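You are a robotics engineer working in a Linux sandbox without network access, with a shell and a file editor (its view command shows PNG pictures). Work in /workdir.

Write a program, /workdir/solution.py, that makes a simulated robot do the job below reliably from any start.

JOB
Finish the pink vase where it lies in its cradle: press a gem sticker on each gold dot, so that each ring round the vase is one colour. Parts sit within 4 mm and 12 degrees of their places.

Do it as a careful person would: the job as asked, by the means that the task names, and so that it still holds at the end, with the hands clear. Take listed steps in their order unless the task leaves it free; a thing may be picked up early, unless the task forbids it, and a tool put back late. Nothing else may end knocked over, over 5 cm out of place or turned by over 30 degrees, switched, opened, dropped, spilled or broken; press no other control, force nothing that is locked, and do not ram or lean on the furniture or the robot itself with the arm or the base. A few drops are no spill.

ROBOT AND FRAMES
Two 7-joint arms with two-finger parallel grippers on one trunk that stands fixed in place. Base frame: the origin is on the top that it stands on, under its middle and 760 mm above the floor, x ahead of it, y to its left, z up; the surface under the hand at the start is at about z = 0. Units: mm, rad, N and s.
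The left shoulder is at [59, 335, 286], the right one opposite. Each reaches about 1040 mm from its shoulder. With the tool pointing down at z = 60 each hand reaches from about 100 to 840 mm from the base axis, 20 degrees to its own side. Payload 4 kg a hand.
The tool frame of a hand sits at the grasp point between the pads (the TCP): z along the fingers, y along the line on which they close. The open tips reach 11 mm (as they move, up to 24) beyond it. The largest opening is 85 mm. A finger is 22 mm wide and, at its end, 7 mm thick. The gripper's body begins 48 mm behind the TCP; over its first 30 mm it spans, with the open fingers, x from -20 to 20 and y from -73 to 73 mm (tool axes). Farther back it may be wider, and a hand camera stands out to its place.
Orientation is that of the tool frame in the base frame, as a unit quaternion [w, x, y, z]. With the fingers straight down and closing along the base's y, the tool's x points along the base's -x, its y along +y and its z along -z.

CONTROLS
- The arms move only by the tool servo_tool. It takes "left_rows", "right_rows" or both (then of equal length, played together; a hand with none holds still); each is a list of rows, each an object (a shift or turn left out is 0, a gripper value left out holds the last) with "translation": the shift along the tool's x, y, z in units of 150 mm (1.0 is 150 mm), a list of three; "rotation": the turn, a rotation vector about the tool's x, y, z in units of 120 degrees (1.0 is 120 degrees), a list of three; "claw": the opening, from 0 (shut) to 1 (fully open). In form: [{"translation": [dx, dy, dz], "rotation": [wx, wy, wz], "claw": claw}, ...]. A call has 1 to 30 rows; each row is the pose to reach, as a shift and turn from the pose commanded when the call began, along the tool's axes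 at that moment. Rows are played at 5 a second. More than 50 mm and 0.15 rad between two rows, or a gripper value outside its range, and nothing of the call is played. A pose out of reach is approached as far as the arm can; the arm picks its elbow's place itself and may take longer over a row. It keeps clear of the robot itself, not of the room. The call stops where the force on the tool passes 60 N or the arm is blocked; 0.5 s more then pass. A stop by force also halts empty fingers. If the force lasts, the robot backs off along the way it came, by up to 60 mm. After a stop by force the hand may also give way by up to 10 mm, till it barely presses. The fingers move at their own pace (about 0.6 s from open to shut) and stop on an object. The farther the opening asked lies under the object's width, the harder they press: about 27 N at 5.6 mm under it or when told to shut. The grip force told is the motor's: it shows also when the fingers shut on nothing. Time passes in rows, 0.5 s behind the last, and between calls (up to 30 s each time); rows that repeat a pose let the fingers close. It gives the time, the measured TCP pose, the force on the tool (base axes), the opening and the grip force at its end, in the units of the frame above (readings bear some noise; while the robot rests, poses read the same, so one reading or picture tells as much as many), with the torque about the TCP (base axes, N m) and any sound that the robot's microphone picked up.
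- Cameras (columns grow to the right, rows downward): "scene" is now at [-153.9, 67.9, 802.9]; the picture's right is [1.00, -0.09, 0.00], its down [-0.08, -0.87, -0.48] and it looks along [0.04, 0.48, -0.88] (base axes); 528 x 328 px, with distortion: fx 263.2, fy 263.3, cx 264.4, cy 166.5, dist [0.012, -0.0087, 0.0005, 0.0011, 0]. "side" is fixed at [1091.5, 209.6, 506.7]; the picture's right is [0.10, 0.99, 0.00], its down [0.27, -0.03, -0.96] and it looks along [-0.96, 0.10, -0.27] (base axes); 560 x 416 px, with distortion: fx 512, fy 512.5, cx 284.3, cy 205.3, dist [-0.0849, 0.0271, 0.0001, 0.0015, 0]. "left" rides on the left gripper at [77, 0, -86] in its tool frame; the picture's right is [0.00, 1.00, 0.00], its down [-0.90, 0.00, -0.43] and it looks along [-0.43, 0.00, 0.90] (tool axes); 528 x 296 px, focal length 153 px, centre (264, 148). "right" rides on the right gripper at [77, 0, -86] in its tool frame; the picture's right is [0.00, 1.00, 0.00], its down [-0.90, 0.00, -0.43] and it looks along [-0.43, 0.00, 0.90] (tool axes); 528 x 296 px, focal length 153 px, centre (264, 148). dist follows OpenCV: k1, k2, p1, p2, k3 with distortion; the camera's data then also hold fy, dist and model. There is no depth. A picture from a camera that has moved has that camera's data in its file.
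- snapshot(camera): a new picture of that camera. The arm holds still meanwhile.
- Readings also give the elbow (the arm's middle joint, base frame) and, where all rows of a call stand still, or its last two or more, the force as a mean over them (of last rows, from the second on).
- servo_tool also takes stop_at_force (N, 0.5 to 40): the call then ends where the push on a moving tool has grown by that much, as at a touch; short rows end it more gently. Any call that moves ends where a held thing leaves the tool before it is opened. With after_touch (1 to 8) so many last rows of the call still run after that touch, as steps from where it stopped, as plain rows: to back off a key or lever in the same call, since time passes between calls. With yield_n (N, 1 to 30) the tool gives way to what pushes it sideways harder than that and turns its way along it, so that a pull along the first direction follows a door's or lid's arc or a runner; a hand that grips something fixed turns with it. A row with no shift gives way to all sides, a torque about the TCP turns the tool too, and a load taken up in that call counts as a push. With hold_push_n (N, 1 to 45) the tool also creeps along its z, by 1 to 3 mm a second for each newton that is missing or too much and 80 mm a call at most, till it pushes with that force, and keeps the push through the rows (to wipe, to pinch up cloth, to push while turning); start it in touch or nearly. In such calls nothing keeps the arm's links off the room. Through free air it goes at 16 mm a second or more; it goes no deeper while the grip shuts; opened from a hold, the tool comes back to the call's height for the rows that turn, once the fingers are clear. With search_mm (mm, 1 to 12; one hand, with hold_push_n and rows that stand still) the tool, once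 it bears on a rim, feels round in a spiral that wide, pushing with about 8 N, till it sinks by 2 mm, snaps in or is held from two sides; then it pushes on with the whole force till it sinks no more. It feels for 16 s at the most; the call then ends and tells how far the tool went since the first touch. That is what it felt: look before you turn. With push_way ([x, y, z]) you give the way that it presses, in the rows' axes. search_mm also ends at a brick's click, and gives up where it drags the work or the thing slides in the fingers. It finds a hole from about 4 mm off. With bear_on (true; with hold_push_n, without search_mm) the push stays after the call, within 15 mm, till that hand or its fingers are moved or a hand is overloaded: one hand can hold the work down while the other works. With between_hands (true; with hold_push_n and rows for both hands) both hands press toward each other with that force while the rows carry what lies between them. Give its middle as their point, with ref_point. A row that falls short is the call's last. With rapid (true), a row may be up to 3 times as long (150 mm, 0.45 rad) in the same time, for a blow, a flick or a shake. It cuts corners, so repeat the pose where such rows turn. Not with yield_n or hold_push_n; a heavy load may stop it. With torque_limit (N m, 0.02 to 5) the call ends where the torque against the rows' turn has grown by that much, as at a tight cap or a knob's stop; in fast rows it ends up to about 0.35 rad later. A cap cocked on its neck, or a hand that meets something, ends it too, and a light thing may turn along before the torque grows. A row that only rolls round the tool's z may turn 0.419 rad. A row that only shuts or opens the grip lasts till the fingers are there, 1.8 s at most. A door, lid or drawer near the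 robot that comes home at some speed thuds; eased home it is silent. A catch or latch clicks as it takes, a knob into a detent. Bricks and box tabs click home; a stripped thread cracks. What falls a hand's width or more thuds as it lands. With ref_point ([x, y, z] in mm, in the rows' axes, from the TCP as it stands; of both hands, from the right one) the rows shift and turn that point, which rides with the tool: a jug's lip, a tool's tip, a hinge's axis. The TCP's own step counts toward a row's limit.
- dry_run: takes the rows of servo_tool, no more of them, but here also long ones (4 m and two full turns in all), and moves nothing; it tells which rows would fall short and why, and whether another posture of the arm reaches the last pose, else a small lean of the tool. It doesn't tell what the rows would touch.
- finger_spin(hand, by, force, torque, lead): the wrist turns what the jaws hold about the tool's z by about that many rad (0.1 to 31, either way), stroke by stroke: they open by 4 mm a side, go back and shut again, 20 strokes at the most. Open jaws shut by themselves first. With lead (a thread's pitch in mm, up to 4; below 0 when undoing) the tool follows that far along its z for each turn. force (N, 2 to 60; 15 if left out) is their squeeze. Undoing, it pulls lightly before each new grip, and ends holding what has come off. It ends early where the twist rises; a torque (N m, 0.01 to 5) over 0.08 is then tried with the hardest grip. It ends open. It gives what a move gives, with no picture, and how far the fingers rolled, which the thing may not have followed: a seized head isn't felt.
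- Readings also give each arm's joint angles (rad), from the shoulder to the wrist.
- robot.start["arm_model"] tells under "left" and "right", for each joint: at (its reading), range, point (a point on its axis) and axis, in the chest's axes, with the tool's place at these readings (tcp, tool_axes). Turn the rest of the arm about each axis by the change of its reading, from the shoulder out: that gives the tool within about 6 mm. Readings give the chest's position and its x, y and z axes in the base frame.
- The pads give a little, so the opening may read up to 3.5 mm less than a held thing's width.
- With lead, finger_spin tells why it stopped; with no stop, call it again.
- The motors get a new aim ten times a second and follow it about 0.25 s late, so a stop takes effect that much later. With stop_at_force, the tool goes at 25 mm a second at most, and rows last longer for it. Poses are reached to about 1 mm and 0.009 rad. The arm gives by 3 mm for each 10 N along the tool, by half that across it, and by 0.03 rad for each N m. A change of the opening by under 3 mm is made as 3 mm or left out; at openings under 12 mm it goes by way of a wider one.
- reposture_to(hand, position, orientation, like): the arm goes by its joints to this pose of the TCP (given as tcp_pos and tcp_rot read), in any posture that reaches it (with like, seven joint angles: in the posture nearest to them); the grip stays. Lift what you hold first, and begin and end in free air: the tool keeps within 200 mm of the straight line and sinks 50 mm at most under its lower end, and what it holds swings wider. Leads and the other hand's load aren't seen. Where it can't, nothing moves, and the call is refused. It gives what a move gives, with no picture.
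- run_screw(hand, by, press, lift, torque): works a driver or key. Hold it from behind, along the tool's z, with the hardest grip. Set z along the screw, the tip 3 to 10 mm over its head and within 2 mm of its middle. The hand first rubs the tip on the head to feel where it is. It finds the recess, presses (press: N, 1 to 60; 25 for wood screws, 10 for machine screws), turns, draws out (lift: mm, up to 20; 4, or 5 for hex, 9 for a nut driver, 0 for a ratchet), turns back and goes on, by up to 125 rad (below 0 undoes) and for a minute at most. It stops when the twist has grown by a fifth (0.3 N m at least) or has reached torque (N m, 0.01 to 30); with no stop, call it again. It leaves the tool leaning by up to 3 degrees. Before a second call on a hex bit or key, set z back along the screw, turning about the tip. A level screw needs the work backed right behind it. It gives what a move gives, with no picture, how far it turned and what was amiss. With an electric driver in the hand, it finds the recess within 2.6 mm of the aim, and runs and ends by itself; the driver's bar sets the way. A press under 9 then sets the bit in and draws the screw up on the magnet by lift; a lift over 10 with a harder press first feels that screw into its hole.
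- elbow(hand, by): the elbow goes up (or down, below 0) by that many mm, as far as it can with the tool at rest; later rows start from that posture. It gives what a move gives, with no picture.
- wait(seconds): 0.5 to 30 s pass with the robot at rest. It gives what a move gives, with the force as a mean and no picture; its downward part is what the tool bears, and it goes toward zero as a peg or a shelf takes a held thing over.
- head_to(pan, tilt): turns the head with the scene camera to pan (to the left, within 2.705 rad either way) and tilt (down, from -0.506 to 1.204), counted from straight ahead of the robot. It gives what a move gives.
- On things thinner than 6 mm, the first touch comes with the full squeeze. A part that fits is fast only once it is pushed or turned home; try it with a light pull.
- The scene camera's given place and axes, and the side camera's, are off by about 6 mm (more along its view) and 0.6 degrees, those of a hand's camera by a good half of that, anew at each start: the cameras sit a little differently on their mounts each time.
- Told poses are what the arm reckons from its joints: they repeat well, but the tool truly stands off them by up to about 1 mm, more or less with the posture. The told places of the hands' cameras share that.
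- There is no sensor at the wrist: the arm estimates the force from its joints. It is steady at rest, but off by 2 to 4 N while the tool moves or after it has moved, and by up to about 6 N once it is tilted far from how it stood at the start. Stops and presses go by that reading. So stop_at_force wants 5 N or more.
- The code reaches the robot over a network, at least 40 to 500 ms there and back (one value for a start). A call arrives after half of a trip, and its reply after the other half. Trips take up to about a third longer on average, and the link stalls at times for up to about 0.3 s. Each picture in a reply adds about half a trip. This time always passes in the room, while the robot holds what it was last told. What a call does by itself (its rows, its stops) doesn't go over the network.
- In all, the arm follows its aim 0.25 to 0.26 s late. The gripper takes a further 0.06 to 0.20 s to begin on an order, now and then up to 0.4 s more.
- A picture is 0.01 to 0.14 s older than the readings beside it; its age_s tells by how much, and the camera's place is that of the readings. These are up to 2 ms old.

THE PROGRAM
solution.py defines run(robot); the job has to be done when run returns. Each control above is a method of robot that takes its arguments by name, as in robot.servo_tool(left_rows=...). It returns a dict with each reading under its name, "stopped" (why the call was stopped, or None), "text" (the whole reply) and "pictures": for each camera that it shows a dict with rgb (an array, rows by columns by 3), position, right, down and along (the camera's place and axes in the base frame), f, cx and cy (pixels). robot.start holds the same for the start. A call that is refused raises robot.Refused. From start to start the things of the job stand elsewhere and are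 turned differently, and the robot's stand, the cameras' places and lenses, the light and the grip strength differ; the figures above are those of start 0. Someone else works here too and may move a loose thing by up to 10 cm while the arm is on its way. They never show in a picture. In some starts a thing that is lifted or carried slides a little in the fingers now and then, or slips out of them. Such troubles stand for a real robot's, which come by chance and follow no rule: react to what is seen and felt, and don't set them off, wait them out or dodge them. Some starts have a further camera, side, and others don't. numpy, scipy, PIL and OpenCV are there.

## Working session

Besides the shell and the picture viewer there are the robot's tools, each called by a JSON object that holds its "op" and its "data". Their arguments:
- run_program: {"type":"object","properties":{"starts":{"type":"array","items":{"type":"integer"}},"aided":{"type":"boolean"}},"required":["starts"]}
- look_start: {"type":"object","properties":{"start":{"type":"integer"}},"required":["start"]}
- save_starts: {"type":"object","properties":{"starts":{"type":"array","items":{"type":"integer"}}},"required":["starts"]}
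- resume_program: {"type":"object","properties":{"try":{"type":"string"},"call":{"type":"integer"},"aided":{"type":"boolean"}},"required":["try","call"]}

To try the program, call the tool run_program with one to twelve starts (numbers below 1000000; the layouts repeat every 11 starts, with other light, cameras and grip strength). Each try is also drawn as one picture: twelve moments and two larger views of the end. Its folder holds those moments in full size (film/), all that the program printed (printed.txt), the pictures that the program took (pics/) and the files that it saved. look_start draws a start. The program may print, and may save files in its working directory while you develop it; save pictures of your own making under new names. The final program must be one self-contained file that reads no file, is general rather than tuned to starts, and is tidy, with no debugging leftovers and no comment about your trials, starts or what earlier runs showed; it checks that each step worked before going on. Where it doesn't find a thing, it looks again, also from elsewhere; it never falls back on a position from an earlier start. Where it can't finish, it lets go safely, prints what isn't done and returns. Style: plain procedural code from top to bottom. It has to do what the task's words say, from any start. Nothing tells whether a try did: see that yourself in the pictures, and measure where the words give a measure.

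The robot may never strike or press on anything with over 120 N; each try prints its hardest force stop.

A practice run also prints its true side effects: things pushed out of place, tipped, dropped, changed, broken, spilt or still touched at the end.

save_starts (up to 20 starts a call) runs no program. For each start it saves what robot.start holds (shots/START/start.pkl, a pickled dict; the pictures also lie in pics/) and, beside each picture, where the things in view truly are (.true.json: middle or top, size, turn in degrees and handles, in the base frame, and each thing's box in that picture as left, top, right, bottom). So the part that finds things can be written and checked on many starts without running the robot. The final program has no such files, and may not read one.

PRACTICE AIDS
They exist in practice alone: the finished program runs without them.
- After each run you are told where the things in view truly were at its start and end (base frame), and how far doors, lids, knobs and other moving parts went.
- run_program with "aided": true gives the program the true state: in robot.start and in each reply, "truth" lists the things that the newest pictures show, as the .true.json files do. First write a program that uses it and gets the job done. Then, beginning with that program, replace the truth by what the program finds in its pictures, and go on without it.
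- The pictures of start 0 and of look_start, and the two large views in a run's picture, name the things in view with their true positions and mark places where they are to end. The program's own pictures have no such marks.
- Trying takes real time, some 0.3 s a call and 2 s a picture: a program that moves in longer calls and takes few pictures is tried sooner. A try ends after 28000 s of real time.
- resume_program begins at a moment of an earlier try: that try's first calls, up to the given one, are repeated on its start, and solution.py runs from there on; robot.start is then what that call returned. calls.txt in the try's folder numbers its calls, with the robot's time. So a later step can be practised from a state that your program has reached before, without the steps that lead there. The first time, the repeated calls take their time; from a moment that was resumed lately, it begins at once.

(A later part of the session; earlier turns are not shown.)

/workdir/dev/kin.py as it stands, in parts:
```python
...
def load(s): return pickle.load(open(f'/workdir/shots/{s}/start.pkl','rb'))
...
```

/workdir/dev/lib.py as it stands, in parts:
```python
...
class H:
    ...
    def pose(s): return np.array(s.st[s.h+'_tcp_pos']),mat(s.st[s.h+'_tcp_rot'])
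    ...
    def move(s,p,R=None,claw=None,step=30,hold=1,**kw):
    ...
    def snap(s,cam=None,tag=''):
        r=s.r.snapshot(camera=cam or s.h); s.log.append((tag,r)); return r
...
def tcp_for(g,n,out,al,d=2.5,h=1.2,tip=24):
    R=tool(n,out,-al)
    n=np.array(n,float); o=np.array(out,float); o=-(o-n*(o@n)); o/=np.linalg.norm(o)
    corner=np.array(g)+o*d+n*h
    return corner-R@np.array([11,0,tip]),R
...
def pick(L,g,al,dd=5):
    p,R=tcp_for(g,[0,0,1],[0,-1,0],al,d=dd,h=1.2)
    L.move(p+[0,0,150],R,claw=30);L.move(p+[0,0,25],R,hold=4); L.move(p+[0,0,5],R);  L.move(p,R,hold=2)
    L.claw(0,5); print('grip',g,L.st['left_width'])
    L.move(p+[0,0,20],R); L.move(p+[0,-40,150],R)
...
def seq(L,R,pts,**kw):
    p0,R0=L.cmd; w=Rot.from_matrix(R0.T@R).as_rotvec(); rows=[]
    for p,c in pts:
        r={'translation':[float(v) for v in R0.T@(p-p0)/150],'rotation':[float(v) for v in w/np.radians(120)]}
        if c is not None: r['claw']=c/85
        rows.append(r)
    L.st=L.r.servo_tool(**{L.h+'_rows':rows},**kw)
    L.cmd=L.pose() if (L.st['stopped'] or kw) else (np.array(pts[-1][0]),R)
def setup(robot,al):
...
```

```bash
cd /workdir; for f in runs/018_*/log.txt; do echo $f; sort $f; done
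```

```text
runs/018_start0/log.txt
0 0.15 2.5 0 dF 5.9 [2.8, -0.4, 0.1, 19.2, 26.9] [1.7, 5.5, -0.1, 19.2, 26.6]
0 0.15 2.5 0 dF 6.4 [1.8, 0.4, 1.2, 19.2, 26.8] [1.7, 6.8, 0.8, 19.2, 26.8]
0 0.15 2.5 0 dF 6.4 [2.4, 0.4, 0.0, 19.2, 27.1] [1.1, 6.8, 0.4, 19.2, 26.8]
0 0.15 2.5 0 dF 7.8 [2.5, -1.3, 0.1, 19.2, 27.0] [1.4, 6.5, -0.1, 19.2, 27.4]
18.6 0.15 1.3 1 dF 1.9 [2.4, 0.6, 0.8, 19.2, 2.2] [0.8, 2.5, -0.3, 19.2, 2.2]
18.6 0.15 1.3 1 dF 2.2 [1.7, -0.2, 0.8, 19.2, 1.8] [0.7, 2.0, 3.4, 19.2, 1.9]
18.6 0.15 1.3 1 dF 2.3 [2.9, 0.1, -0.8, 19.2, 2.3] [1.0, 2.4, 1.0, 19.2, 2.2]
18.6 0.15 1.3 1 dF 2.4 [2.3, -0.1, 0.4, 19.2, 1.7] [0.9, 2.3, -1.0, 19.2, 2.5]
18.6 0.15 2.5 1 dF 1.6 [2.2, 1.2, -0.9, 19.2, 1.6] [0.1, 2.8, 1.7, 19.2, 2.2]
18.6 0.15 2.5 1 dF 2.1 [1.9, 0.1, -0.0, 19.2, 2.0] [0.3, 2.2, -1.5, 19.2, 2.2]
18.6 0.15 2.5 1 dF 2.3 [2.1, 0.2, 0.1, 19.2, 2.5] [-0.3, 2.5, -1.5, 19.2, 1.9]
18.6 0.15 2.5 1 dF 2.4 [2.5, 0.5, 0.4, 19.2, 1.9] [0.2, 2.9, -1.2, 19.2, 2.4]
18.6 0.3 2.5 0 dF 2.0 [2.0, 0.2, 0.4, 19.2, 1.6] [-0.1, 2.2, -1.0, 19.2, 2.3]
18.6 0.3 2.5 1 dF 0.6 [2.4, 0.2, -0.1, 19.2, 2.2] [-0.3, 0.8, -1.3, 19.2, 2.6]
18.6 0.3 2.5 1 dF 2.0 [2.4, 0.8, -0.5, 19.2, 2.0] [-0.3, 2.8, 0.9, 19.2, 1.8]
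18.6 0.3 2.5 1 dF 2.6 [2.6, 0.1, 0.2, 19.2, 2.1] [-0.3, 2.7, 2.0, 19.2, 2.4]
runs/018_start44/log.txt
0 0.15 2.5 0 dF 6.5 [2.2, 0.6, 0.2, 19.1, 37.5] [1.2, 7.1, 0.6, 19.1, 37.2]
0 0.15 2.5 0 dF 6.8 [1.8, 1.0, 1.8, 19.1, 37.1] [0.5, 7.8, 0.6, 19.1, 37.8]
0 0.15 2.5 0 dF 6.9 [1.8, 0.3, 1.9, 19.1, 38.1] [1.4, 7.2, 2.3, 19.1, 38.4]
0 0.15 2.5 0 dF 9.2 [2.0, -0.5, 2.2, 19.1, 38.0] [1.8, 8.7, 0.3, 19.1, 38.2]
18.6 0.15 1.3 0 dF 4.4 [2.3, -0.7, 1.7, 19.1, 3.4] [1.7, 3.7, -0.5, 19.1, 3.2]
18.6 0.15 1.3 0 dF 4.5 [2.1, 0.8, 1.5, 19.1, 3.5] [1.2, 5.3, 1.5, 19.1, 3.1]
18.6 0.15 1.3 1 dF 3.4 [2.3, 0.5, 0.8, 19.1, 3.7] [1.6, 3.9, 1.8, 19.1, 3.9]
18.6 0.15 1.3 1 dF 3.8 [2.0, 0.5, 2.4, 19.1, 3.2] [1.7, 4.3, 2.9, 19.1, 3.4]
18.6 0.15 2.5 0 dF 3.9 [2.3, 0.7, 0.8, 19.1, 3.3] [0.6, 4.6, 0.6, 19.1, 3.5]
18.6 0.15 2.5 0 dF 4.2 [1.7, 1.5, 2.5, 19.1, 3.5] [0.6, 5.7, 1.8, 19.1, 3.7]
18.6 0.15 2.5 0 dF 4.3 [1.8, 0.1, 2.4, 19.1, 3.3] [0.7, 4.4, -0.3, 19.1, 3.5]
18.6 0.15 2.5 0 dF 5.3 [2.6, 0.4, 2.3, 19.1, 3.2] [0.6, 5.7, 2.4, 19.1, 3.4]
18.6 0.3 2.5 0 dF 4.4 [2.1, 2.6, 1.3, 19.1, 3.6] [0.8, 7.0, 1.3, 19.1, 3.7]
18.6 0.3 2.5 0 dF 4.6 [2.2, 0.1, 2.1, 19.1, 3.2] [0.6, 4.7, 2.4, 19.1, 4.2]
18.6 0.3 2.5 0 dF 4.6 [2.4, 0.2, 0.9, 19.1, 3.8] [0.8, 4.8, 1.5, 19.1, 2.9]
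18.6 0.3 2.5 0 dF 4.7 [1.8, 0.4, 2.1, 19.1, 3.3] [1.0, 5.1, 1.7, 19.1, 3.2]
runs/018_start55/log.txt
0 0.15 2.5 0 dF 6.6 [2.1, 0.4, 0.0, 19.2, 41.3] [1.5, 7.0, -0.5, 19.2, 41.1]
0 0.15 2.5 0 dF 6.8 [2.4, 0.9, 0.6, 19.2, 41.2] [1.2, 7.7, 1.4, 19.2, 41.1]
0 0.15 2.5 0 dF 7.0 [2.1, 0.5, -0.7, 19.2, 40.5] [1.2, 7.5, 0.4, 19.2, 40.8]
0 0.15 2.5 0 dF 7.2 [2.1, -0.4, 0.1, 19.2, 40.4] [0.7, 6.8, 0.7, 19.2, 41.3]
18.6 0.15 1.3 0 dF 3.5 [2.1, 0.9, -0.3, 19.2, 3.7] [1.7, 4.4, 0.4, 19.2, 3.8]
18.6 0.15 1.3 0 dF 3.6 [2.1, 1.0, 0.4, 19.2, 3.9] [1.6, 4.6, 2.0, 19.2, 3.8]
18.6 0.15 1.3 1 dF 2.7 [2.5, 0.3, -0.6, 19.2, 1.4] [0.5, 3.0, -1.0, 19.2, 1.5]
18.6 0.15 1.3 1 dF 2.8 [2.2, 0.3, -0.7, 19.6, 3.1] [1.6, 3.1, -0.9, 19.2, 3.3]
18.6 0.15 2.5 0 dF -0.1 [2.3, 0.5, -1.6, 19.2, 3.2] [-0.4, 0.4, -1.5, 19.2, 0.4]
18.6 0.15 2.5 0 dF 4.3 [2.2, 0.9, 0.2, 19.2, 3.6] [1.1, 5.2, 0.9, 19.2, 3.5]
18.6 0.15 2.5 0 dF 4.4 [1.8, 0.5, -0.7, 19.2, 3.2] [0.6, 4.9, 0.3, 19.2, 3.3]
18.6 0.15 2.5 0 dF 4.7 [2.1, -0.2, 0.6, 19.2, 3.9] [0.6, 4.5, 1.3, 19.2, 3.7]
18.6 0.3 2.5 0 dF 4.2 [2.4, 0.3, 0.7, 19.2, 3.5] [0.7, 4.5, 1.5, 19.2, 4.2]
18.6 0.3 2.5 0 dF 4.4 [2.4, 1.0, -0.8, 19.2, 3.7] [1.0, 5.4, -0.2, 19.2, 3.9]
18.6 0.3 2.5 0 dF 4.7 [2.0, 0.8, 0.3, 19.2, 3.5] [0.5, 5.5, 0.7, 19.2, 3.7]
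18.6 0.3 2.5 0 dF 4.7 [2.2, 0.7, 0.7, 19.2, 3.4] [1.0, 5.4, 0.9, 19.2, 3.6]
```

```bash
cd /workdir; cat > solution.py <<'EOF'
import sys; sys.path.insert(0,'/workdir/dev')
from lib import *
def run(robot):
    d=np.radians; al=d(20); up=np.array([0,0,1.])
    L,V,G=setup(robot,al)
    f=open('log.txt','w'); rep=0
    for gi,(yy,ph) in enumerate([(24,22.5),(72,22.5),(24,-22.5),(72,-22.5)]):
        pick(L,G[gi],al,dd=2.5)
        n=np.array([np.sin(d(ph)),0,np.cos(d(ph))]); g=V+[0,yy,0]+42*n; sv=np.cross([0,1,0],n)*np.sign(ph); yv=np.array([0,1.,0])
        p,R=tcp_for(g,n,[0,-1,0],al,d=2.5,h=0)
        F=lambda:np.array(L.st['left_contact_force'])@n
        hh=lambda:(L.pose()[0]-p)@n
        L.move(p+40*n,R); L.move(p+4*n,R,hold=2); L.snap()
        at=lambda k,c=None,m=1,dy=0:[(p+k*n+dy*yv,c)]*m
        def slid():
            T=[t for t in L.st['truth'] if 'gem' in t['name']]
            t=min(T,key=lambda t:np.linalg.norm(np.array(t['centre'])-g)); off=np.array(t['centre'])-(g+5.5*n); return [round(float(v),1) for v in (off@sv,off@n,off[1])]+[t['tilt']]
        while rep<12:
            rep+=1
            seq(L,R,at(2)+at(1)+at(0)+at(-1,None,3)); hc=hh(); o=['hc %.1f F %.1f'%(hc,F())]
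            seq(L,R,at(hc+1.5,None,2)+at(hc+.7,18.6,4)); F0=F(); k=hc+.2; o.append('g%.1f'%L.st['left_finger_force'])
            while k>hc-2:
                k-=.3; seq(L,R,at(k,None,2)); o.append('%.1f'%(F()-F0))
                if F()-F0>=1.6: break
            s0=slid(); seq(L,R,at(k,26,3)); s=slid(); ok=s[0]-s0[0]<1.5
            o.append('STUCK' if ok else 'slid')
            if ok:
                dep=[1,2,3.3][rep%3]; fast=rep%2
                seq(L,R,at(7,26)+at(14,26)+at(14,0,4,4)+at(12,0,2,4)); F0=F()
                seq(L,R,at(10.5,0,1,4)+at(9.3-dep,0,4,4)); o.append('top h %.1f dF %.1f fast %d'%(hh(),F()-F0,fast))
                if fast: seq(L,R,at(15,0,2,4))
                else: seq(L,R,sum([at(x,0,1,4) for x in np.arange(9.3-dep,11,.3)],[])+at(15,0,1,4))
                s=slid(); o.append('kept' if s[0]-s0[0]<1.5 else 'LOST')
            print(*o,file=f,flush=True)
            if s[0]>8: L.move(p+30*n,R); L.move(p+[0,40,70],R); break
            if ok: seq(L,R,at(15,27,3,s[2])+at(8,27,1,s[2])+at(3,27,1,s[2]))
            seq(L,R,at(.7,None,2,s[2])+at(.7,0,4,s[2])+at(4,0,1,s[2])+at(4,0,1))
        if rep>=12: return
EOF
```

```text
(no output)
```

{"op": "run_program", "data": {"starts": [0,44,55], "aided": true}}

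```text
start 0: the program ran to its end; ended at 262 s after 151 calls; force stops 0; side effects: none; picture: runs/019_start0/film.png
truly, at the start (base frame, mm): gem sticker middle [5.0, 717.0, 14.0], turned -98.0 degrees; gem sticker middle [54.0, 210.0, 14.0], turned -65.0 degrees; gem sticker middle [12.0, 766.0, 14.0], turned -98.0 degrees; gem sticker middle [75.0, 164.0, 14.0], turned -65.0 degrees; gem sticker middle [98.0, 704.0, 14.0], turned -98.0 degrees; gem sticker middle [97.0, 229.0, 14.0], turned -65.0 degrees; gem sticker middle [105.0, 754.0, 14.0], turned -98.0 degrees; gem sticker middle [11.0, 190.0, 14.0], turned -65.0 degrees; gem sticker middle [32.0, 144.0, 14.0], turned -65.0 degrees; gem sticker middle [58.0, 760.0, 14.0], turned -98.0 degrees; gem sticker middle [52.0, 710.0, 14.0], turned -98.0 degrees; table tripod middle [264.0, 84.0, 67.0], turned 8.0 degrees; tripod leg middle [336.0, 94.0, 26.0], turned to -0.0 degrees (shut 0.0, open 62.0); tripod leg middle [237.0, 18.0, 26.0], turned to -0.0 degrees (shut 0.0, open 62.0); medium vase middle [429.0, 388.0, 96.0], turned -90.0 degrees; tripod leg middle [221.0, 141.0, 26.0], turned to -0.0 degrees (shut 0.0, open 62.0)
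truly, at the end (base frame, mm): gem sticker middle [47.0, 517.0, 97.0], turned -103.0 degrees; gem sticker middle [54.0, 210.0, 14.0], turned -65.0 degrees; gem sticker middle [12.0, 766.0, 14.0], turned -98.0 degrees; gem sticker middle [75.0, 164.0, 14.0], turned -65.0 degrees; gem sticker middle [98.0, 704.0, 14.0], turned -98.0 degrees; gem sticker middle [97.0, 229.0, 14.0], turned -65.0 degrees; gem sticker middle [105.0, 754.0, 14.0], turned -98.0 degrees; gem sticker middle [11.0, 190.0, 14.0], turned -65.0 degrees; gem sticker middle [32.0, 144.0, 14.0], turned -65.0 degrees; gem sticker middle [59.0, 760.0, 14.0], turned -98.0 degrees; gem sticker middle [52.0, 710.0, 14.0], turned -98.0 degrees; pink vase middle [85.0, 505.0, 60.0], turned -90.0 degrees; marbled cradle middle [85.0, 505.0, 22.0], turned -90.0 degrees; sticker tile middle [55.0, 735.0, 5.0], turned -98.0 degrees; polishing cloth middle [278.0, 683.0, 1.0], its own corners [[171.0, 780.0, 1.0], [179.0, 582.0, 1.0], [378.0, 590.0, 1.0], [370.0, 787.0, 1.0]], 100% lying open; table tripod middle [264.0, 84.0, 67.0], turned 8.0 degrees
truly, parts that move: tripod leg turns from 0 (shut) to 62 (open) degrees: -0 at the start, -0 to -0 on the way, -0 at the end; tripod leg turns from 0 (shut) to 62 (open) degrees: -0 at the start, -0 to -0 on the way, -0 at the end; tripod leg turns from 0 (shut) to 62 (open) degrees: -0 at the start, -0 to -0 on the way, -0 at the end; tripod leg turns from 0 (shut) to 62 (open) degrees: -0 at the start, -0 to -0 on the way, -0 at the end
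ik [-1.12  0.04  0.01  1.75 -0.    1.36 -0.02] 0.0
ik [-1.59  0.51 -0.    1.94  0.    0.69  0.01] 0.0
[-90.0] [ 85. 505.  64.]
grip [  5. 717.   9.] 19.5

start 44: the program ran to its end; ended at 236 s after 117 calls; force stops 0; side effects: vase gem is still touched; picture: runs/019_start44/film.png
truly, at the start (base frame, mm): gem sticker middle [5.0, 717.0, 14.0], turned -98.0 degrees; gem sticker middle [54.0, 210.0, 14.0], turned -65.0 degrees; gem sticker middle [12.0, 766.0, 14.0], turned -98.0 degrees; gem sticker middle [75.0, 164.0, 14.0], turned -65.0 degrees; gem sticker middle [98.0, 704.0, 14.0], turned -98.0 degrees; gem sticker middle [97.0, 229.0, 14.0], turned -65.0 degrees; gem sticker middle [105.0, 754.0, 14.0], turned -98.0 degrees; gem sticker middle [11.0, 190.0, 14.0], turned -65.0 degrees; gem sticker middle [32.0, 144.0, 14.0], turned -65.0 degrees; gem sticker middle [58.0, 760.0, 14.0], turned -98.0 degrees; gem sticker middle [52.0, 710.0, 14.0], turned -98.0 degrees; table tripod middle [264.0, 84.0, 67.0], turned 8.0 degrees; tripod leg middle [336.0, 94.0, 26.0], turned to -0.0 degrees (shut 0.0, open 62.0); tripod leg middle [237.0, 18.0, 26.0], turned to -0.0 degrees (shut 0.0, open 62.0); medium vase middle [429.0, 388.0, 96.0], turned -90.0 degrees; tall vase middle [394.0, 297.0, 113.0], turned -90.0 degrees
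truly, at the end (base frame, mm): gem sticker middle [104.0, 529.0, 111.0], turned -104.0 degrees; gem sticker middle [54.0, 210.0, 14.0], turned -65.0 degrees; gem sticker middle [12.0, 766.0, 14.0], turned -98.0 degrees; gem sticker middle [75.0, 164.0, 14.0], turned -65.0 degrees; gem sticker middle [98.0, 704.0, 14.0], turned -98.0 degrees; gem sticker middle [97.0, 229.0, 14.0], turned -65.0 degrees; gem sticker middle [105.0, 754.0, 14.0], turned -98.0 degrees; gem sticker middle [11.0, 190.0, 14.0], turned -65.0 degrees; gem sticker middle [32.0, 144.0, 14.0], turned -65.0 degrees; gem sticker middle [58.0, 760.0, 14.0], turned -98.0 degrees; gem sticker middle [52.0, 710.0, 14.0], turned -98.0 degrees; pink vase middle [85.0, 506.0, 60.0], turned -90.0 degrees; marbled cradle middle [85.0, 505.0, 22.0], turned -90.0 degrees; sticker tile middle [55.0, 735.0, 5.0], turned -98.0 degrees; polishing cloth middle [278.0, 683.0, 1.0], its own corners [[171.0, 780.0, 1.0], [179.0, 582.0, 1.0], [378.0, 590.0, 1.0], [370.0, 787.0, 1.0]], 100% lying open; table tripod middle [264.0, 84.0, 67.0], turned 8.0 degrees
truly, parts that move: tripod leg turns from 0 (shut) to 62 (open) degrees: -0 at the start, -0 to -0 on the way, -0 at the end; tripod leg turns from 0 (shut) to 62 (open) degrees: -0 at the start, -0 to -0 on the way, -0 at the end; tripod leg turns from 0 (shut) to 62 (open) degrees: -0 at the start, -0 to -0 on the way, -0 at the end
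ik [-1.12  0.03  0.01  1.75 -0.    1.36 -0.02] 0.0
ik [-1.59  0.51 -0.    1.94  0.    0.69  0.01] 0.0
[-90.0] [ 85. 505.  64.]
grip [  5. 717.   9.] 19.7

start 55: the program ran to its end; ended at 239 s after 144 calls; force stops 0; side effects: vase gem is still touched; picture: runs/019_start55/film.png
truly, at the start (base frame, mm): gem sticker middle [5.0, 717.0, 14.0], turned -98.0 degrees; gem sticker middle [54.0, 210.0, 14.0], turned -65.0 degrees; gem sticker middle [12.0, 766.0, 14.0], turned -98.0 degrees; gem sticker middle [75.0, 164.0, 14.0], turned -65.0 degrees; gem sticker middle [98.0, 704.0, 14.0], turned -98.0 degrees; gem sticker middle [97.0, 229.0, 14.0], turned -65.0 degrees; gem sticker middle [105.0, 754.0, 14.0], turned -98.0 degrees; gem sticker middle [11.0, 190.0, 14.0], turned -65.0 degrees; gem sticker middle [32.0, 144.0, 14.0], turned -65.0 degrees; gem sticker middle [58.0, 760.0, 14.0], turned -98.0 degrees; gem sticker middle [52.0, 710.0, 14.0], turned -98.0 degrees; medium vase middle [429.0, 388.0, 96.0], turned -90.0 degrees; table tripod middle [264.0, 84.0, 67.0], turned 8.0 degrees; tripod leg middle [336.0, 94.0, 26.0], turned to -0.0 degrees (shut 0.0, open 62.0); tall vase middle [394.0, 297.0, 113.0], turned -90.0 degrees; tripod leg middle [237.0, 18.0, 26.0], turned to -0.0 degrees (shut 0.0, open 62.0)
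truly, at the end (base frame, mm): gem sticker middle [104.0, 528.0, 111.0], turned -104.0 degrees; gem sticker middle [54.0, 210.0, 14.0], turned -65.0 degrees; gem sticker middle [12.0, 766.0, 14.0], turned -98.0 degrees; gem sticker middle [75.0, 164.0, 14.0], turned -65.0 degrees; gem sticker middle [98.0, 704.0, 14.0], turned -98.0 degrees; gem sticker middle [97.0, 229.0, 14.0], turned -65.0 degrees; gem sticker middle [105.0, 754.0, 14.0], turned -98.0 degrees; gem sticker middle [11.0, 190.0, 14.0], turned -65.0 degrees; gem sticker middle [32.0, 144.0, 14.0], turned -65.0 degrees; gem sticker middle [58.0, 760.0, 14.0], turned -98.0 degrees; gem sticker middle [52.0, 710.0, 14.0], turned -98.0 degrees; pink vase middle [85.0, 506.0, 60.0], turned -90.0 degrees; marbled cradle middle [85.0, 505.0, 22.0], turned -90.0 degrees; sticker tile middle [55.0, 735.0, 5.0], turned -98.0 degrees; polishing cloth middle [278.0, 683.0, 1.0], its own corners [[171.0, 780.0, 1.0], [179.0, 582.0, 1.0], [378.0, 590.0, 1.0], [370.0, 787.0, 1.0]], 100% lying open; table tripod middle [264.0, 84.0, 67.0], turned 8.0 degrees
truly, parts that move: tripod leg turns from 0 (shut) to 62 (open) degrees: -0 at the start, -0 to -0 on the way, -0 at the end; tripod leg turns from 0 (shut) to 62 (open) degrees: -0 at the start, -0 to -0 on the way, -0 at the end; tripod leg turns from 0 (shut) to 62 (open) degrees: -0 at the start, -0 to -0 on the way, -0 at the end
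ik [-1.12  0.04  0.01  1.75 -0.    1.36 -0.02] 0.0
ik [-1.59  0.51 -0.    1.94  0.    0.69  0.01] 0.0
[-90.0] [ 85. 505.  64.]
grip [  5. 717.   9.] 19.6
```

```bash
cd /workdir; for f in runs/019_*/log.txt; do echo $f; cat $f; done
```

```text
runs/019_start0/log.txt
hc 0.7 F 5.7 g2.1 1.4 1.3 1.2 1.9 STUCK top h 10.0 dF 9.0 fast 1 kept
hc 0.4 F 3.6 g1.5 0.7 0.8 1.5 1.1 2.8 slid
hc 0.1 F 4.3 g2.2 2.4 STUCK top h 9.7 dF 6.2 fast 1 kept
hc 0.3 F 6.9 g2.0 1.5 1.5 -1.0 -1.2 -1.4 0.6 0.7 0.6 STUCK top h 9.5 dF 7.1 fast 0 kept
hc -0.1 F 4.0 g0.0 0.4 0.3 0.4 2.5 STUCK top h 5.5 dF -0.7 fast 1 kept
hc 0.0 F 4.2 g0.1 0.3 0.2 2.6 STUCK top h 7.5 dF 0.7 fast 0 kept
hc -0.1 F 5.7 g0.0 1.6 STUCK top h 6.3 dF 0.6 fast 1 kept
hc -0.0 F 3.3 g0.1 -0.2 -0.2 2.0 STUCK top h 5.9 dF -0.3 fast 0 kept
hc -0.1 F 3.5 g0.1 -0.0 -0.2 -0.1 1.0 1.1 2.9 STUCK top h 8.6 dF -0.4 fast 1 kept
hc -0.3 F 1.8 g0.1 0.1 -0.2 -0.2 2.8 STUCK top h 7.5 dF 0.3 fast 0 kept
hc -0.1 F 2.9 g0.0 0.2 0.4 0.4 2.8 STUCK top h 5.5 dF 0.8 fast 1 kept
hc -0.1 F 3.6 g0.0 1.1 1.1 4.6 STUCK top h 7.7 dF 0.2 fast 0 kept
runs/019_start44/log.txt
hc 1.2 F 6.6 g4.5 2.5 STUCK top h 9.8 dF 6.4 fast 1 kept
hc 0.5 F 8.1 g3.0 2.7 STUCK top h 10.0 dF 11.6 fast 0 kept
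hc 0.4 F 5.1 g3.5 2.1 STUCK top h 9.8 dF 4.9 fast 1 kept
hc 0.3 F 3.2 g32.2 2.0 STUCK top h 9.5 dF 6.7 fast 0 kept
hc 0.5 F 2.7 g3.6 2.8 STUCK top h 10.0 dF 11.9 fast 1 kept
hc 0.6 F 6.5 g3.8 3.3 STUCK top h 9.9 dF 4.6 fast 0 kept
hc 0.4 F 3.3 g3.3 0.0 2.5 STUCK top h 10.1 dF 8.8 fast 1 kept
hc 0.2 F 3.5 g2.9 0.0 3.5 STUCK top h 9.3 dF 11.5 fast 0 kept
hc 0.4 F 7.9 g4.0 0.0 2.8 STUCK top h 9.5 dF 4.9 fast 1 kept
hc 0.1 F 4.9 g3.5 1.0 2.4 slid
hc -0.1 F 5.3 g3.4 2.2 slid
hc -0.5 F 3.1 g3.5 3.7 STUCK top h 9.7 dF 5.8 fast 0 kept
runs/019_start55/log.txt
hc 1.6 F 7.4 g3.8 3.4 STUCK top h 10.0 dF 6.2 fast 1 kept
hc 0.5 F 7.4 g0.9 0.0 -0.3 -0.1 -0.3 0.5 0.4 0.2 3.2 STUCK top h 9.7 dF 12.1 fast 0 kept
hc 0.7 F 7.1 g4.1 2.6 STUCK top h 9.6 dF 4.0 fast 1 kept
hc 0.6 F 6.9 g0.4 0.1 0.7 0.4 0.5 0.2 0.3 0.7 2.6 STUCK top h 9.7 dF 9.1 fast 0 kept
hc 0.2 F 4.4 g3.4 2.7 STUCK top h 9.7 dF 11.4 fast 1 kept
hc 0.1 F 4.8 g4.2 2.5 STUCK top h 9.6 dF 5.3 fast 0 kept
hc 0.4 F 6.4 g4.0 2.4 STUCK top h 9.4 dF 7.8 fast 1 kept
hc -0.0 F 3.6 g0.5 0.4 0.4 1.1 0.8 0.8 2.6 STUCK top h 9.6 dF 11.0 fast 0 kept
hc -0.3 F 3.6 g3.9 2.7 STUCK top h 9.7 dF 4.8 fast 1 kept
hc 0.4 F 8.1 g3.7 1.8 STUCK top h 10.0 dF 8.1 fast 0 kept
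hc 0.1 F 4.0 g2.2 -0.9 1.4 1.4 2.5 STUCK top h 9.1 dF 12.3 fast 1 kept
hc 0.3 F 7.0 g3.2 0.2 3.0 STUCK top h 9.7 dF 5.6 fast 0 kept
```

```bash
cd /workdir; cat > dev/z.py <<'EOF'
import json,glob,numpy as np,pickle
for s in range(11):
    T={}
    for f in glob.glob(f'shots/{s}/**/*.true.json',recursive=True):
        j=json.load(open(f)); L=j if isinstance(j,list) else j.get('things',j)
        for t in L: T[(t['name'],tuple(t.get('centre',t.get('top'))))]=t
    d=pickle.load(open(f'shots/{s}/start.pkl','rb'))
    sg=1 if d['head pan, tilt'][0]>0 else -1
    B=np.array([60,330*sg]); o='right' if sg>0 else 'left'
    print(s,'side',sg,'other',d[o+'_tcp_pos'],'cams',list(d['pictures']))
    g=[(int(np.hypot(*(np.array(k[1][:2])-B))),int(np.degrees(np.arctan2(*(np.array(k[1][:2])-B)[::-1])))) for k in T if k[0]=='gem sticker']
    print('   gems r,az',sorted(g))
    print('   ',[(k[0][:9],[int(v) for v in k[1]],int(t.get('yaw',0))) for k,t in T.items() if k[0]!='gem sticker' and np.hypot(*(np.array(k[1][:2])-B))<450])
EOF
python3 dev/z.py
```

```text
0 side 1 other [374.7, 35.6, 326.1] cams ['scene', 'right', 'left', 'side']
   gems r,az [(107, -69), (120, -92), (148, -109), (166, -84), (188, -98), (375, 84), (380, 91), (390, 98), (426, 83), (430, 90), (438, 96)]
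    [('table tri', [264, 84, 67], 8), ('tripod le', [336, 94, 26], 0), ('tripod le', [237, 18, 26], 0), ('medium va', [429, 388, 96], -90), ('tripod le', [221, 141, 26], 0)]
1 side -1 other [457.8, -48.2, 378.9] cams ['scene', 'right', 'left', 'side']
   gems r,az [(121, 108), (141, 89), (171, 76), (184, 98), (209, 86), (368, -93), (372, -85), (383, -78), (418, -93), (422, -86), (431, -80)]
    []
2 side 1 other [372.6, 52.4, 337.6] cams ['scene', 'right', 'left', 'side']
   gems r,az [(134, -81), (139, -101), (144, -63), (184, -82), (187, -97), (382, 93), (384, 86), (386, 100), (432, 93), (433, 86), (435, 99)]
    [('table tri', [264, 84, 67], 8), ('tripod le', [336, 94, 26], 0), ('tripod le', [237, 18, 26], 0), ('tall vase', [394, 297, 113], -90)]
3 side 1 other [371.8, 54.3, 270.5] cams ['scene', 'right', 'left', 'side']
   gems r,az [(115, -77), (141, -94), (177, -106), (181, -84), (210, -95), (385, 80), (387, 87), (395, 93), (435, 80), (437, 86), (444, 92)]
    [('table tri', [264, 84, 67], 8), ('tripod le', [336, 94, 26], 0), ('tripod le', [237, 18, 26], 0), ('medium va', [429, 388, 96], -90), ('tripod le', [221, 141, 26], 0)]
4 side -1 other [451.7, -87.6, 293.5] cams ['scene', 'right', 'left', 'side']
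   gems r,az [(118, 88), (120, 110), (133, 67), (167, 90), (178, 75), (369, -90), (374, -83), (386, -76), (418, -91), (423, -84), (433, -78)]
    []
5 side -1 other [454.9, -67.3, 391.2] cams ['scene', 'right', 'left', 'side']
   gems r,az [(103, 78), (120, 101), (149, 116), (153, 75), (164, 91), (389, -91), (391, -84), (399, -77), (439, -90), (440, -84), (448, -78)]
    []
6 side 1 other [373.8, 41.8, 291.1] cams ['scene', 'right', 'left', 'side']
   gems r,az [(100, -95), (115, -71), (145, -55), (150, -98), (160, -81), (373, 81), (373, 89), (378, 96), (423, 82), (423, 88), (427, 94)]
    [('table tri', [264, 84, 67], 8), ('tripod le', [336, 94, 26], 0), ('tripod le', [237, 18, 26], 0), ('tripod le', [221, 141, 26], 0), ('tall vase', [394, 297, 113], -90)]
7 side 1 other [370.3, 65.6, 327.8] cams ['scene', 'right', 'left', 'side']
   gems r,az [(93, -98), (95, -69), (112, -122), (142, -94), (156, -112), (372, 80), (373, 87), (379, 94), (422, 80), (422, 87), (427, 93)]
    [('table tri', [264, 84, 67], 8), ('tripod le', [336, 94, 26], 0), ('medium va', [429, 388, 96], -90), ('tripod le', [237, 18, 26], 0), ('tall vase', [394, 297, 113], -90)]
8 side -1 other [459.9, -1.0, 383.5] cams ['scene', 'right', 'left', 'side']
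   gems r,az [(124, 71), (133, 92), (157, 108), (173, 71), (180, 86), (374, -90), (376, -98), (377, -83), (424, -90), (426, -97), (426, -84)]
    []
9 side -1 other [453.1, -76.0, 339.0] cams ['scene', 'right', 'left', 'side']
   gems r,az [(120, 66), (134, 87), (160, 102), (170, 64), (179, 79), (391, -87), (392, -94), (396, -80), (441, -87), (442, -94), (445, -81)]
    []
10 side 1 other [369.7, 68.5, 323.3] cams ['scene', 'right', 'left', 'side']
   gems r,az [(93, -82), (128, -66), (136, -95), (162, -80), (169, -57), (375, 87), (382, 94), (395, 100), (424, 86), (431, 92), (443, 98)]
    [('table tri', [264, 84, 67], 8), ('medium va', [429, 388, 96], -90), ('tripod le', [336, 94, 26], 0), ('tall vase', [394, 297, 113], -90), ('tripod le', [237, 18, 26], 0)]
```

```bash
cd /workdir; ls shots/1 shots/1/pics; python3 - <<'EOF'
import cv2,numpy as np,glob
ims=[]
for s in (0,1,4,8):
    f=sorted(glob.glob(f'/workdir/shots/{s}/pics/*scene.png'))[0]; ims.append(cv2.imread(f))
h=min(i.shape[0] for i in ims); w=min(i.shape[1] for i in ims)
ims=[cv2.resize(i,(int(w*1.4),int(h*1.4))) for i in ims]
cv2.imwrite('/workdir/dev/z.png',np.vstack([np.hstack(ims[:2]),np.hstack(ims[2:])]))
EOF
```

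```text
shots/1:
pics
start.pkl

shots/1/pics:
000_left.json
000_left.png
000_left.true.json
000_right.json
000_right.png
000_right.true.json
000_scene.json
000_scene.png
000_scene.true.json
000_side.json
000_side.png
000_side.true.json
```

View /workdir/dev/z.png

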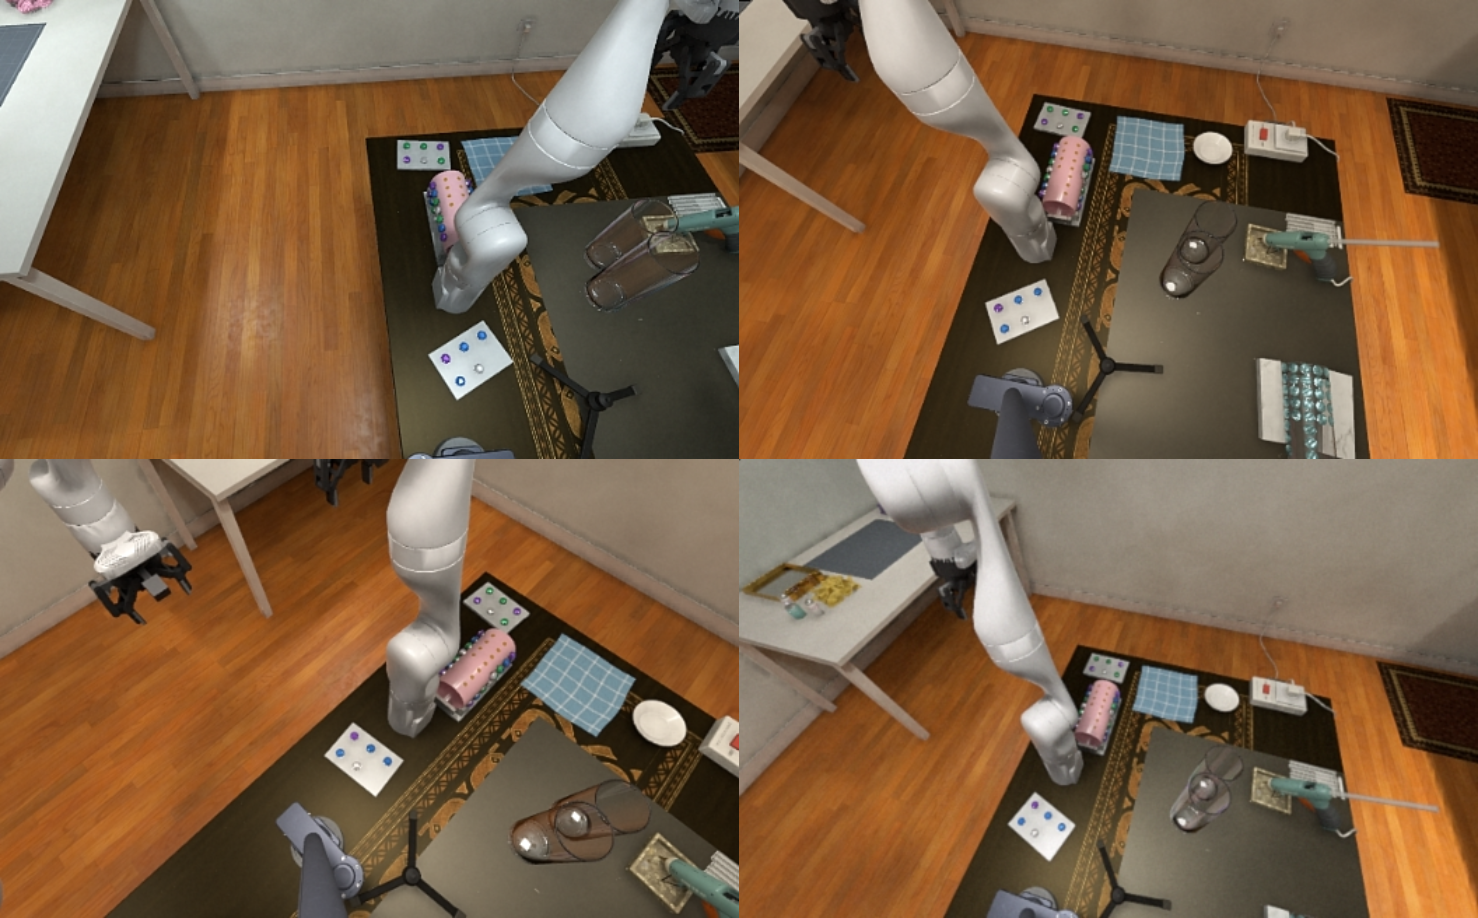

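```bash
cd /workdir; python3 - <<'EOF'
import pickle,json,numpy as np
np.set_printoptions(precision=1,suppress=True)
d=pickle.load(open('shots/1/start.pkl','rb'))
print([k for k in d])
m=d['arm_model']['right']; print(np.array(m['point']),m['tcp'],m['at'],m['range'])
print({k:(v if k!='rgb' else v.shape) for k,v in d['pictures']['right'].items()})
j=json.load(open('shots/1/pics/000_scene.true.json')); print(j[:1] if isinstance(j,list) else j.keys())
import glob
for s in range(11):
    T=set()
    for f in glob.glob(f'shots/{s}/pics/*.true.json'):
        for t in json.load(open(f)):
            if 'pink' in t['name'] or 'tile' in t['name']: T.add((t['name'],tuple(t['centre']),t['yaw']))
    print(s,T)
EOF
sed -n 1,12p runs/019_start0/calls.txt | cut -c1-200; ls runs/019_start0 runs/019_start0/pics | head -20
```

```text
['stopped', 'text', 'clock', 'left_tcp_pos', 'left_tcp_rot', 'left_contact_force', 'left_ft_torque', 'left_width', 'left_finger_force', 'left_joint angles', 'left_elbow', 'right_tcp_pos', 'right_tcp_rot', 'right_contact_force', 'right_ft_torque', 'right_width', 'right_finger_force', 'right_joint angles', 'right_elbow', 'chest position', 'chest axes', 'head pan, tilt', 'pictures', 'arm_model']
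[[  60.  -330.  -128.3]
 [  59.3 -335.3    0. ]
 [ 105.6 -348.1  205. ]
 [ 156.5 -349.4  409.2]
 [ 320.7 -469.6  363.7]
 [ 402.4 -533.2  341. ]
 [ 402.6 -532.9  173.5]] [402.8, -532.8, 31.5] [-0.13561, 0.22811, 0.514, 1.58912, -0.11537, 1.35403, -2.47819] [[-3.05433, 3.05433], [-2.19911, 2.19911], [-3.05433, 3.05433], [0.03491, 2.53073], [-3.05433, 3.05433], [-2.04204, 2.04204], [-3.05433, 3.05433]]
{'position': array([ 325.5, -532.7,  404. ]), 'right': array([0., 1., 0.]), 'down': array([ 0.9, -0. ,  0.4]), 'along': array([ 0.4,  0. , -0.9]), 'f': 152.6, 'cx': 264.0, 'cy': 148.0, 'age_s': 0.032, 'rgb': (296, 528, 3)}
dict_keys(['time_s', 'things'])
1 7.8 s reposture_to
2 8.1 s snapshot
3 11.2 s reposture_to
4 12.8 s servo_tool
5 15.3 s servo_tool
6 16.4 s servo_tool
7 17.8 s servo_tool
8 19.8 s servo_tool
9 20.9 s servo_tool
10 22.8 s servo_tool
11 25.1 s servo_tool
12 26.6 s servo_tool
runs/019_start0:
calls.txt
film
film.png
log.txt
pics
printed.txt
solution.py

runs/019_start0/pics:
000_left.json
000_left.png
000_right.json
000_right.png
000_scene.json
000_scene.png
000_side.json
000_side.png
003_left.json
003_left.pngTraceback (most recent call last):
  File "<stdin>", line 13, in <module>
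TypeError: string indices must be integers, not 'str'
```

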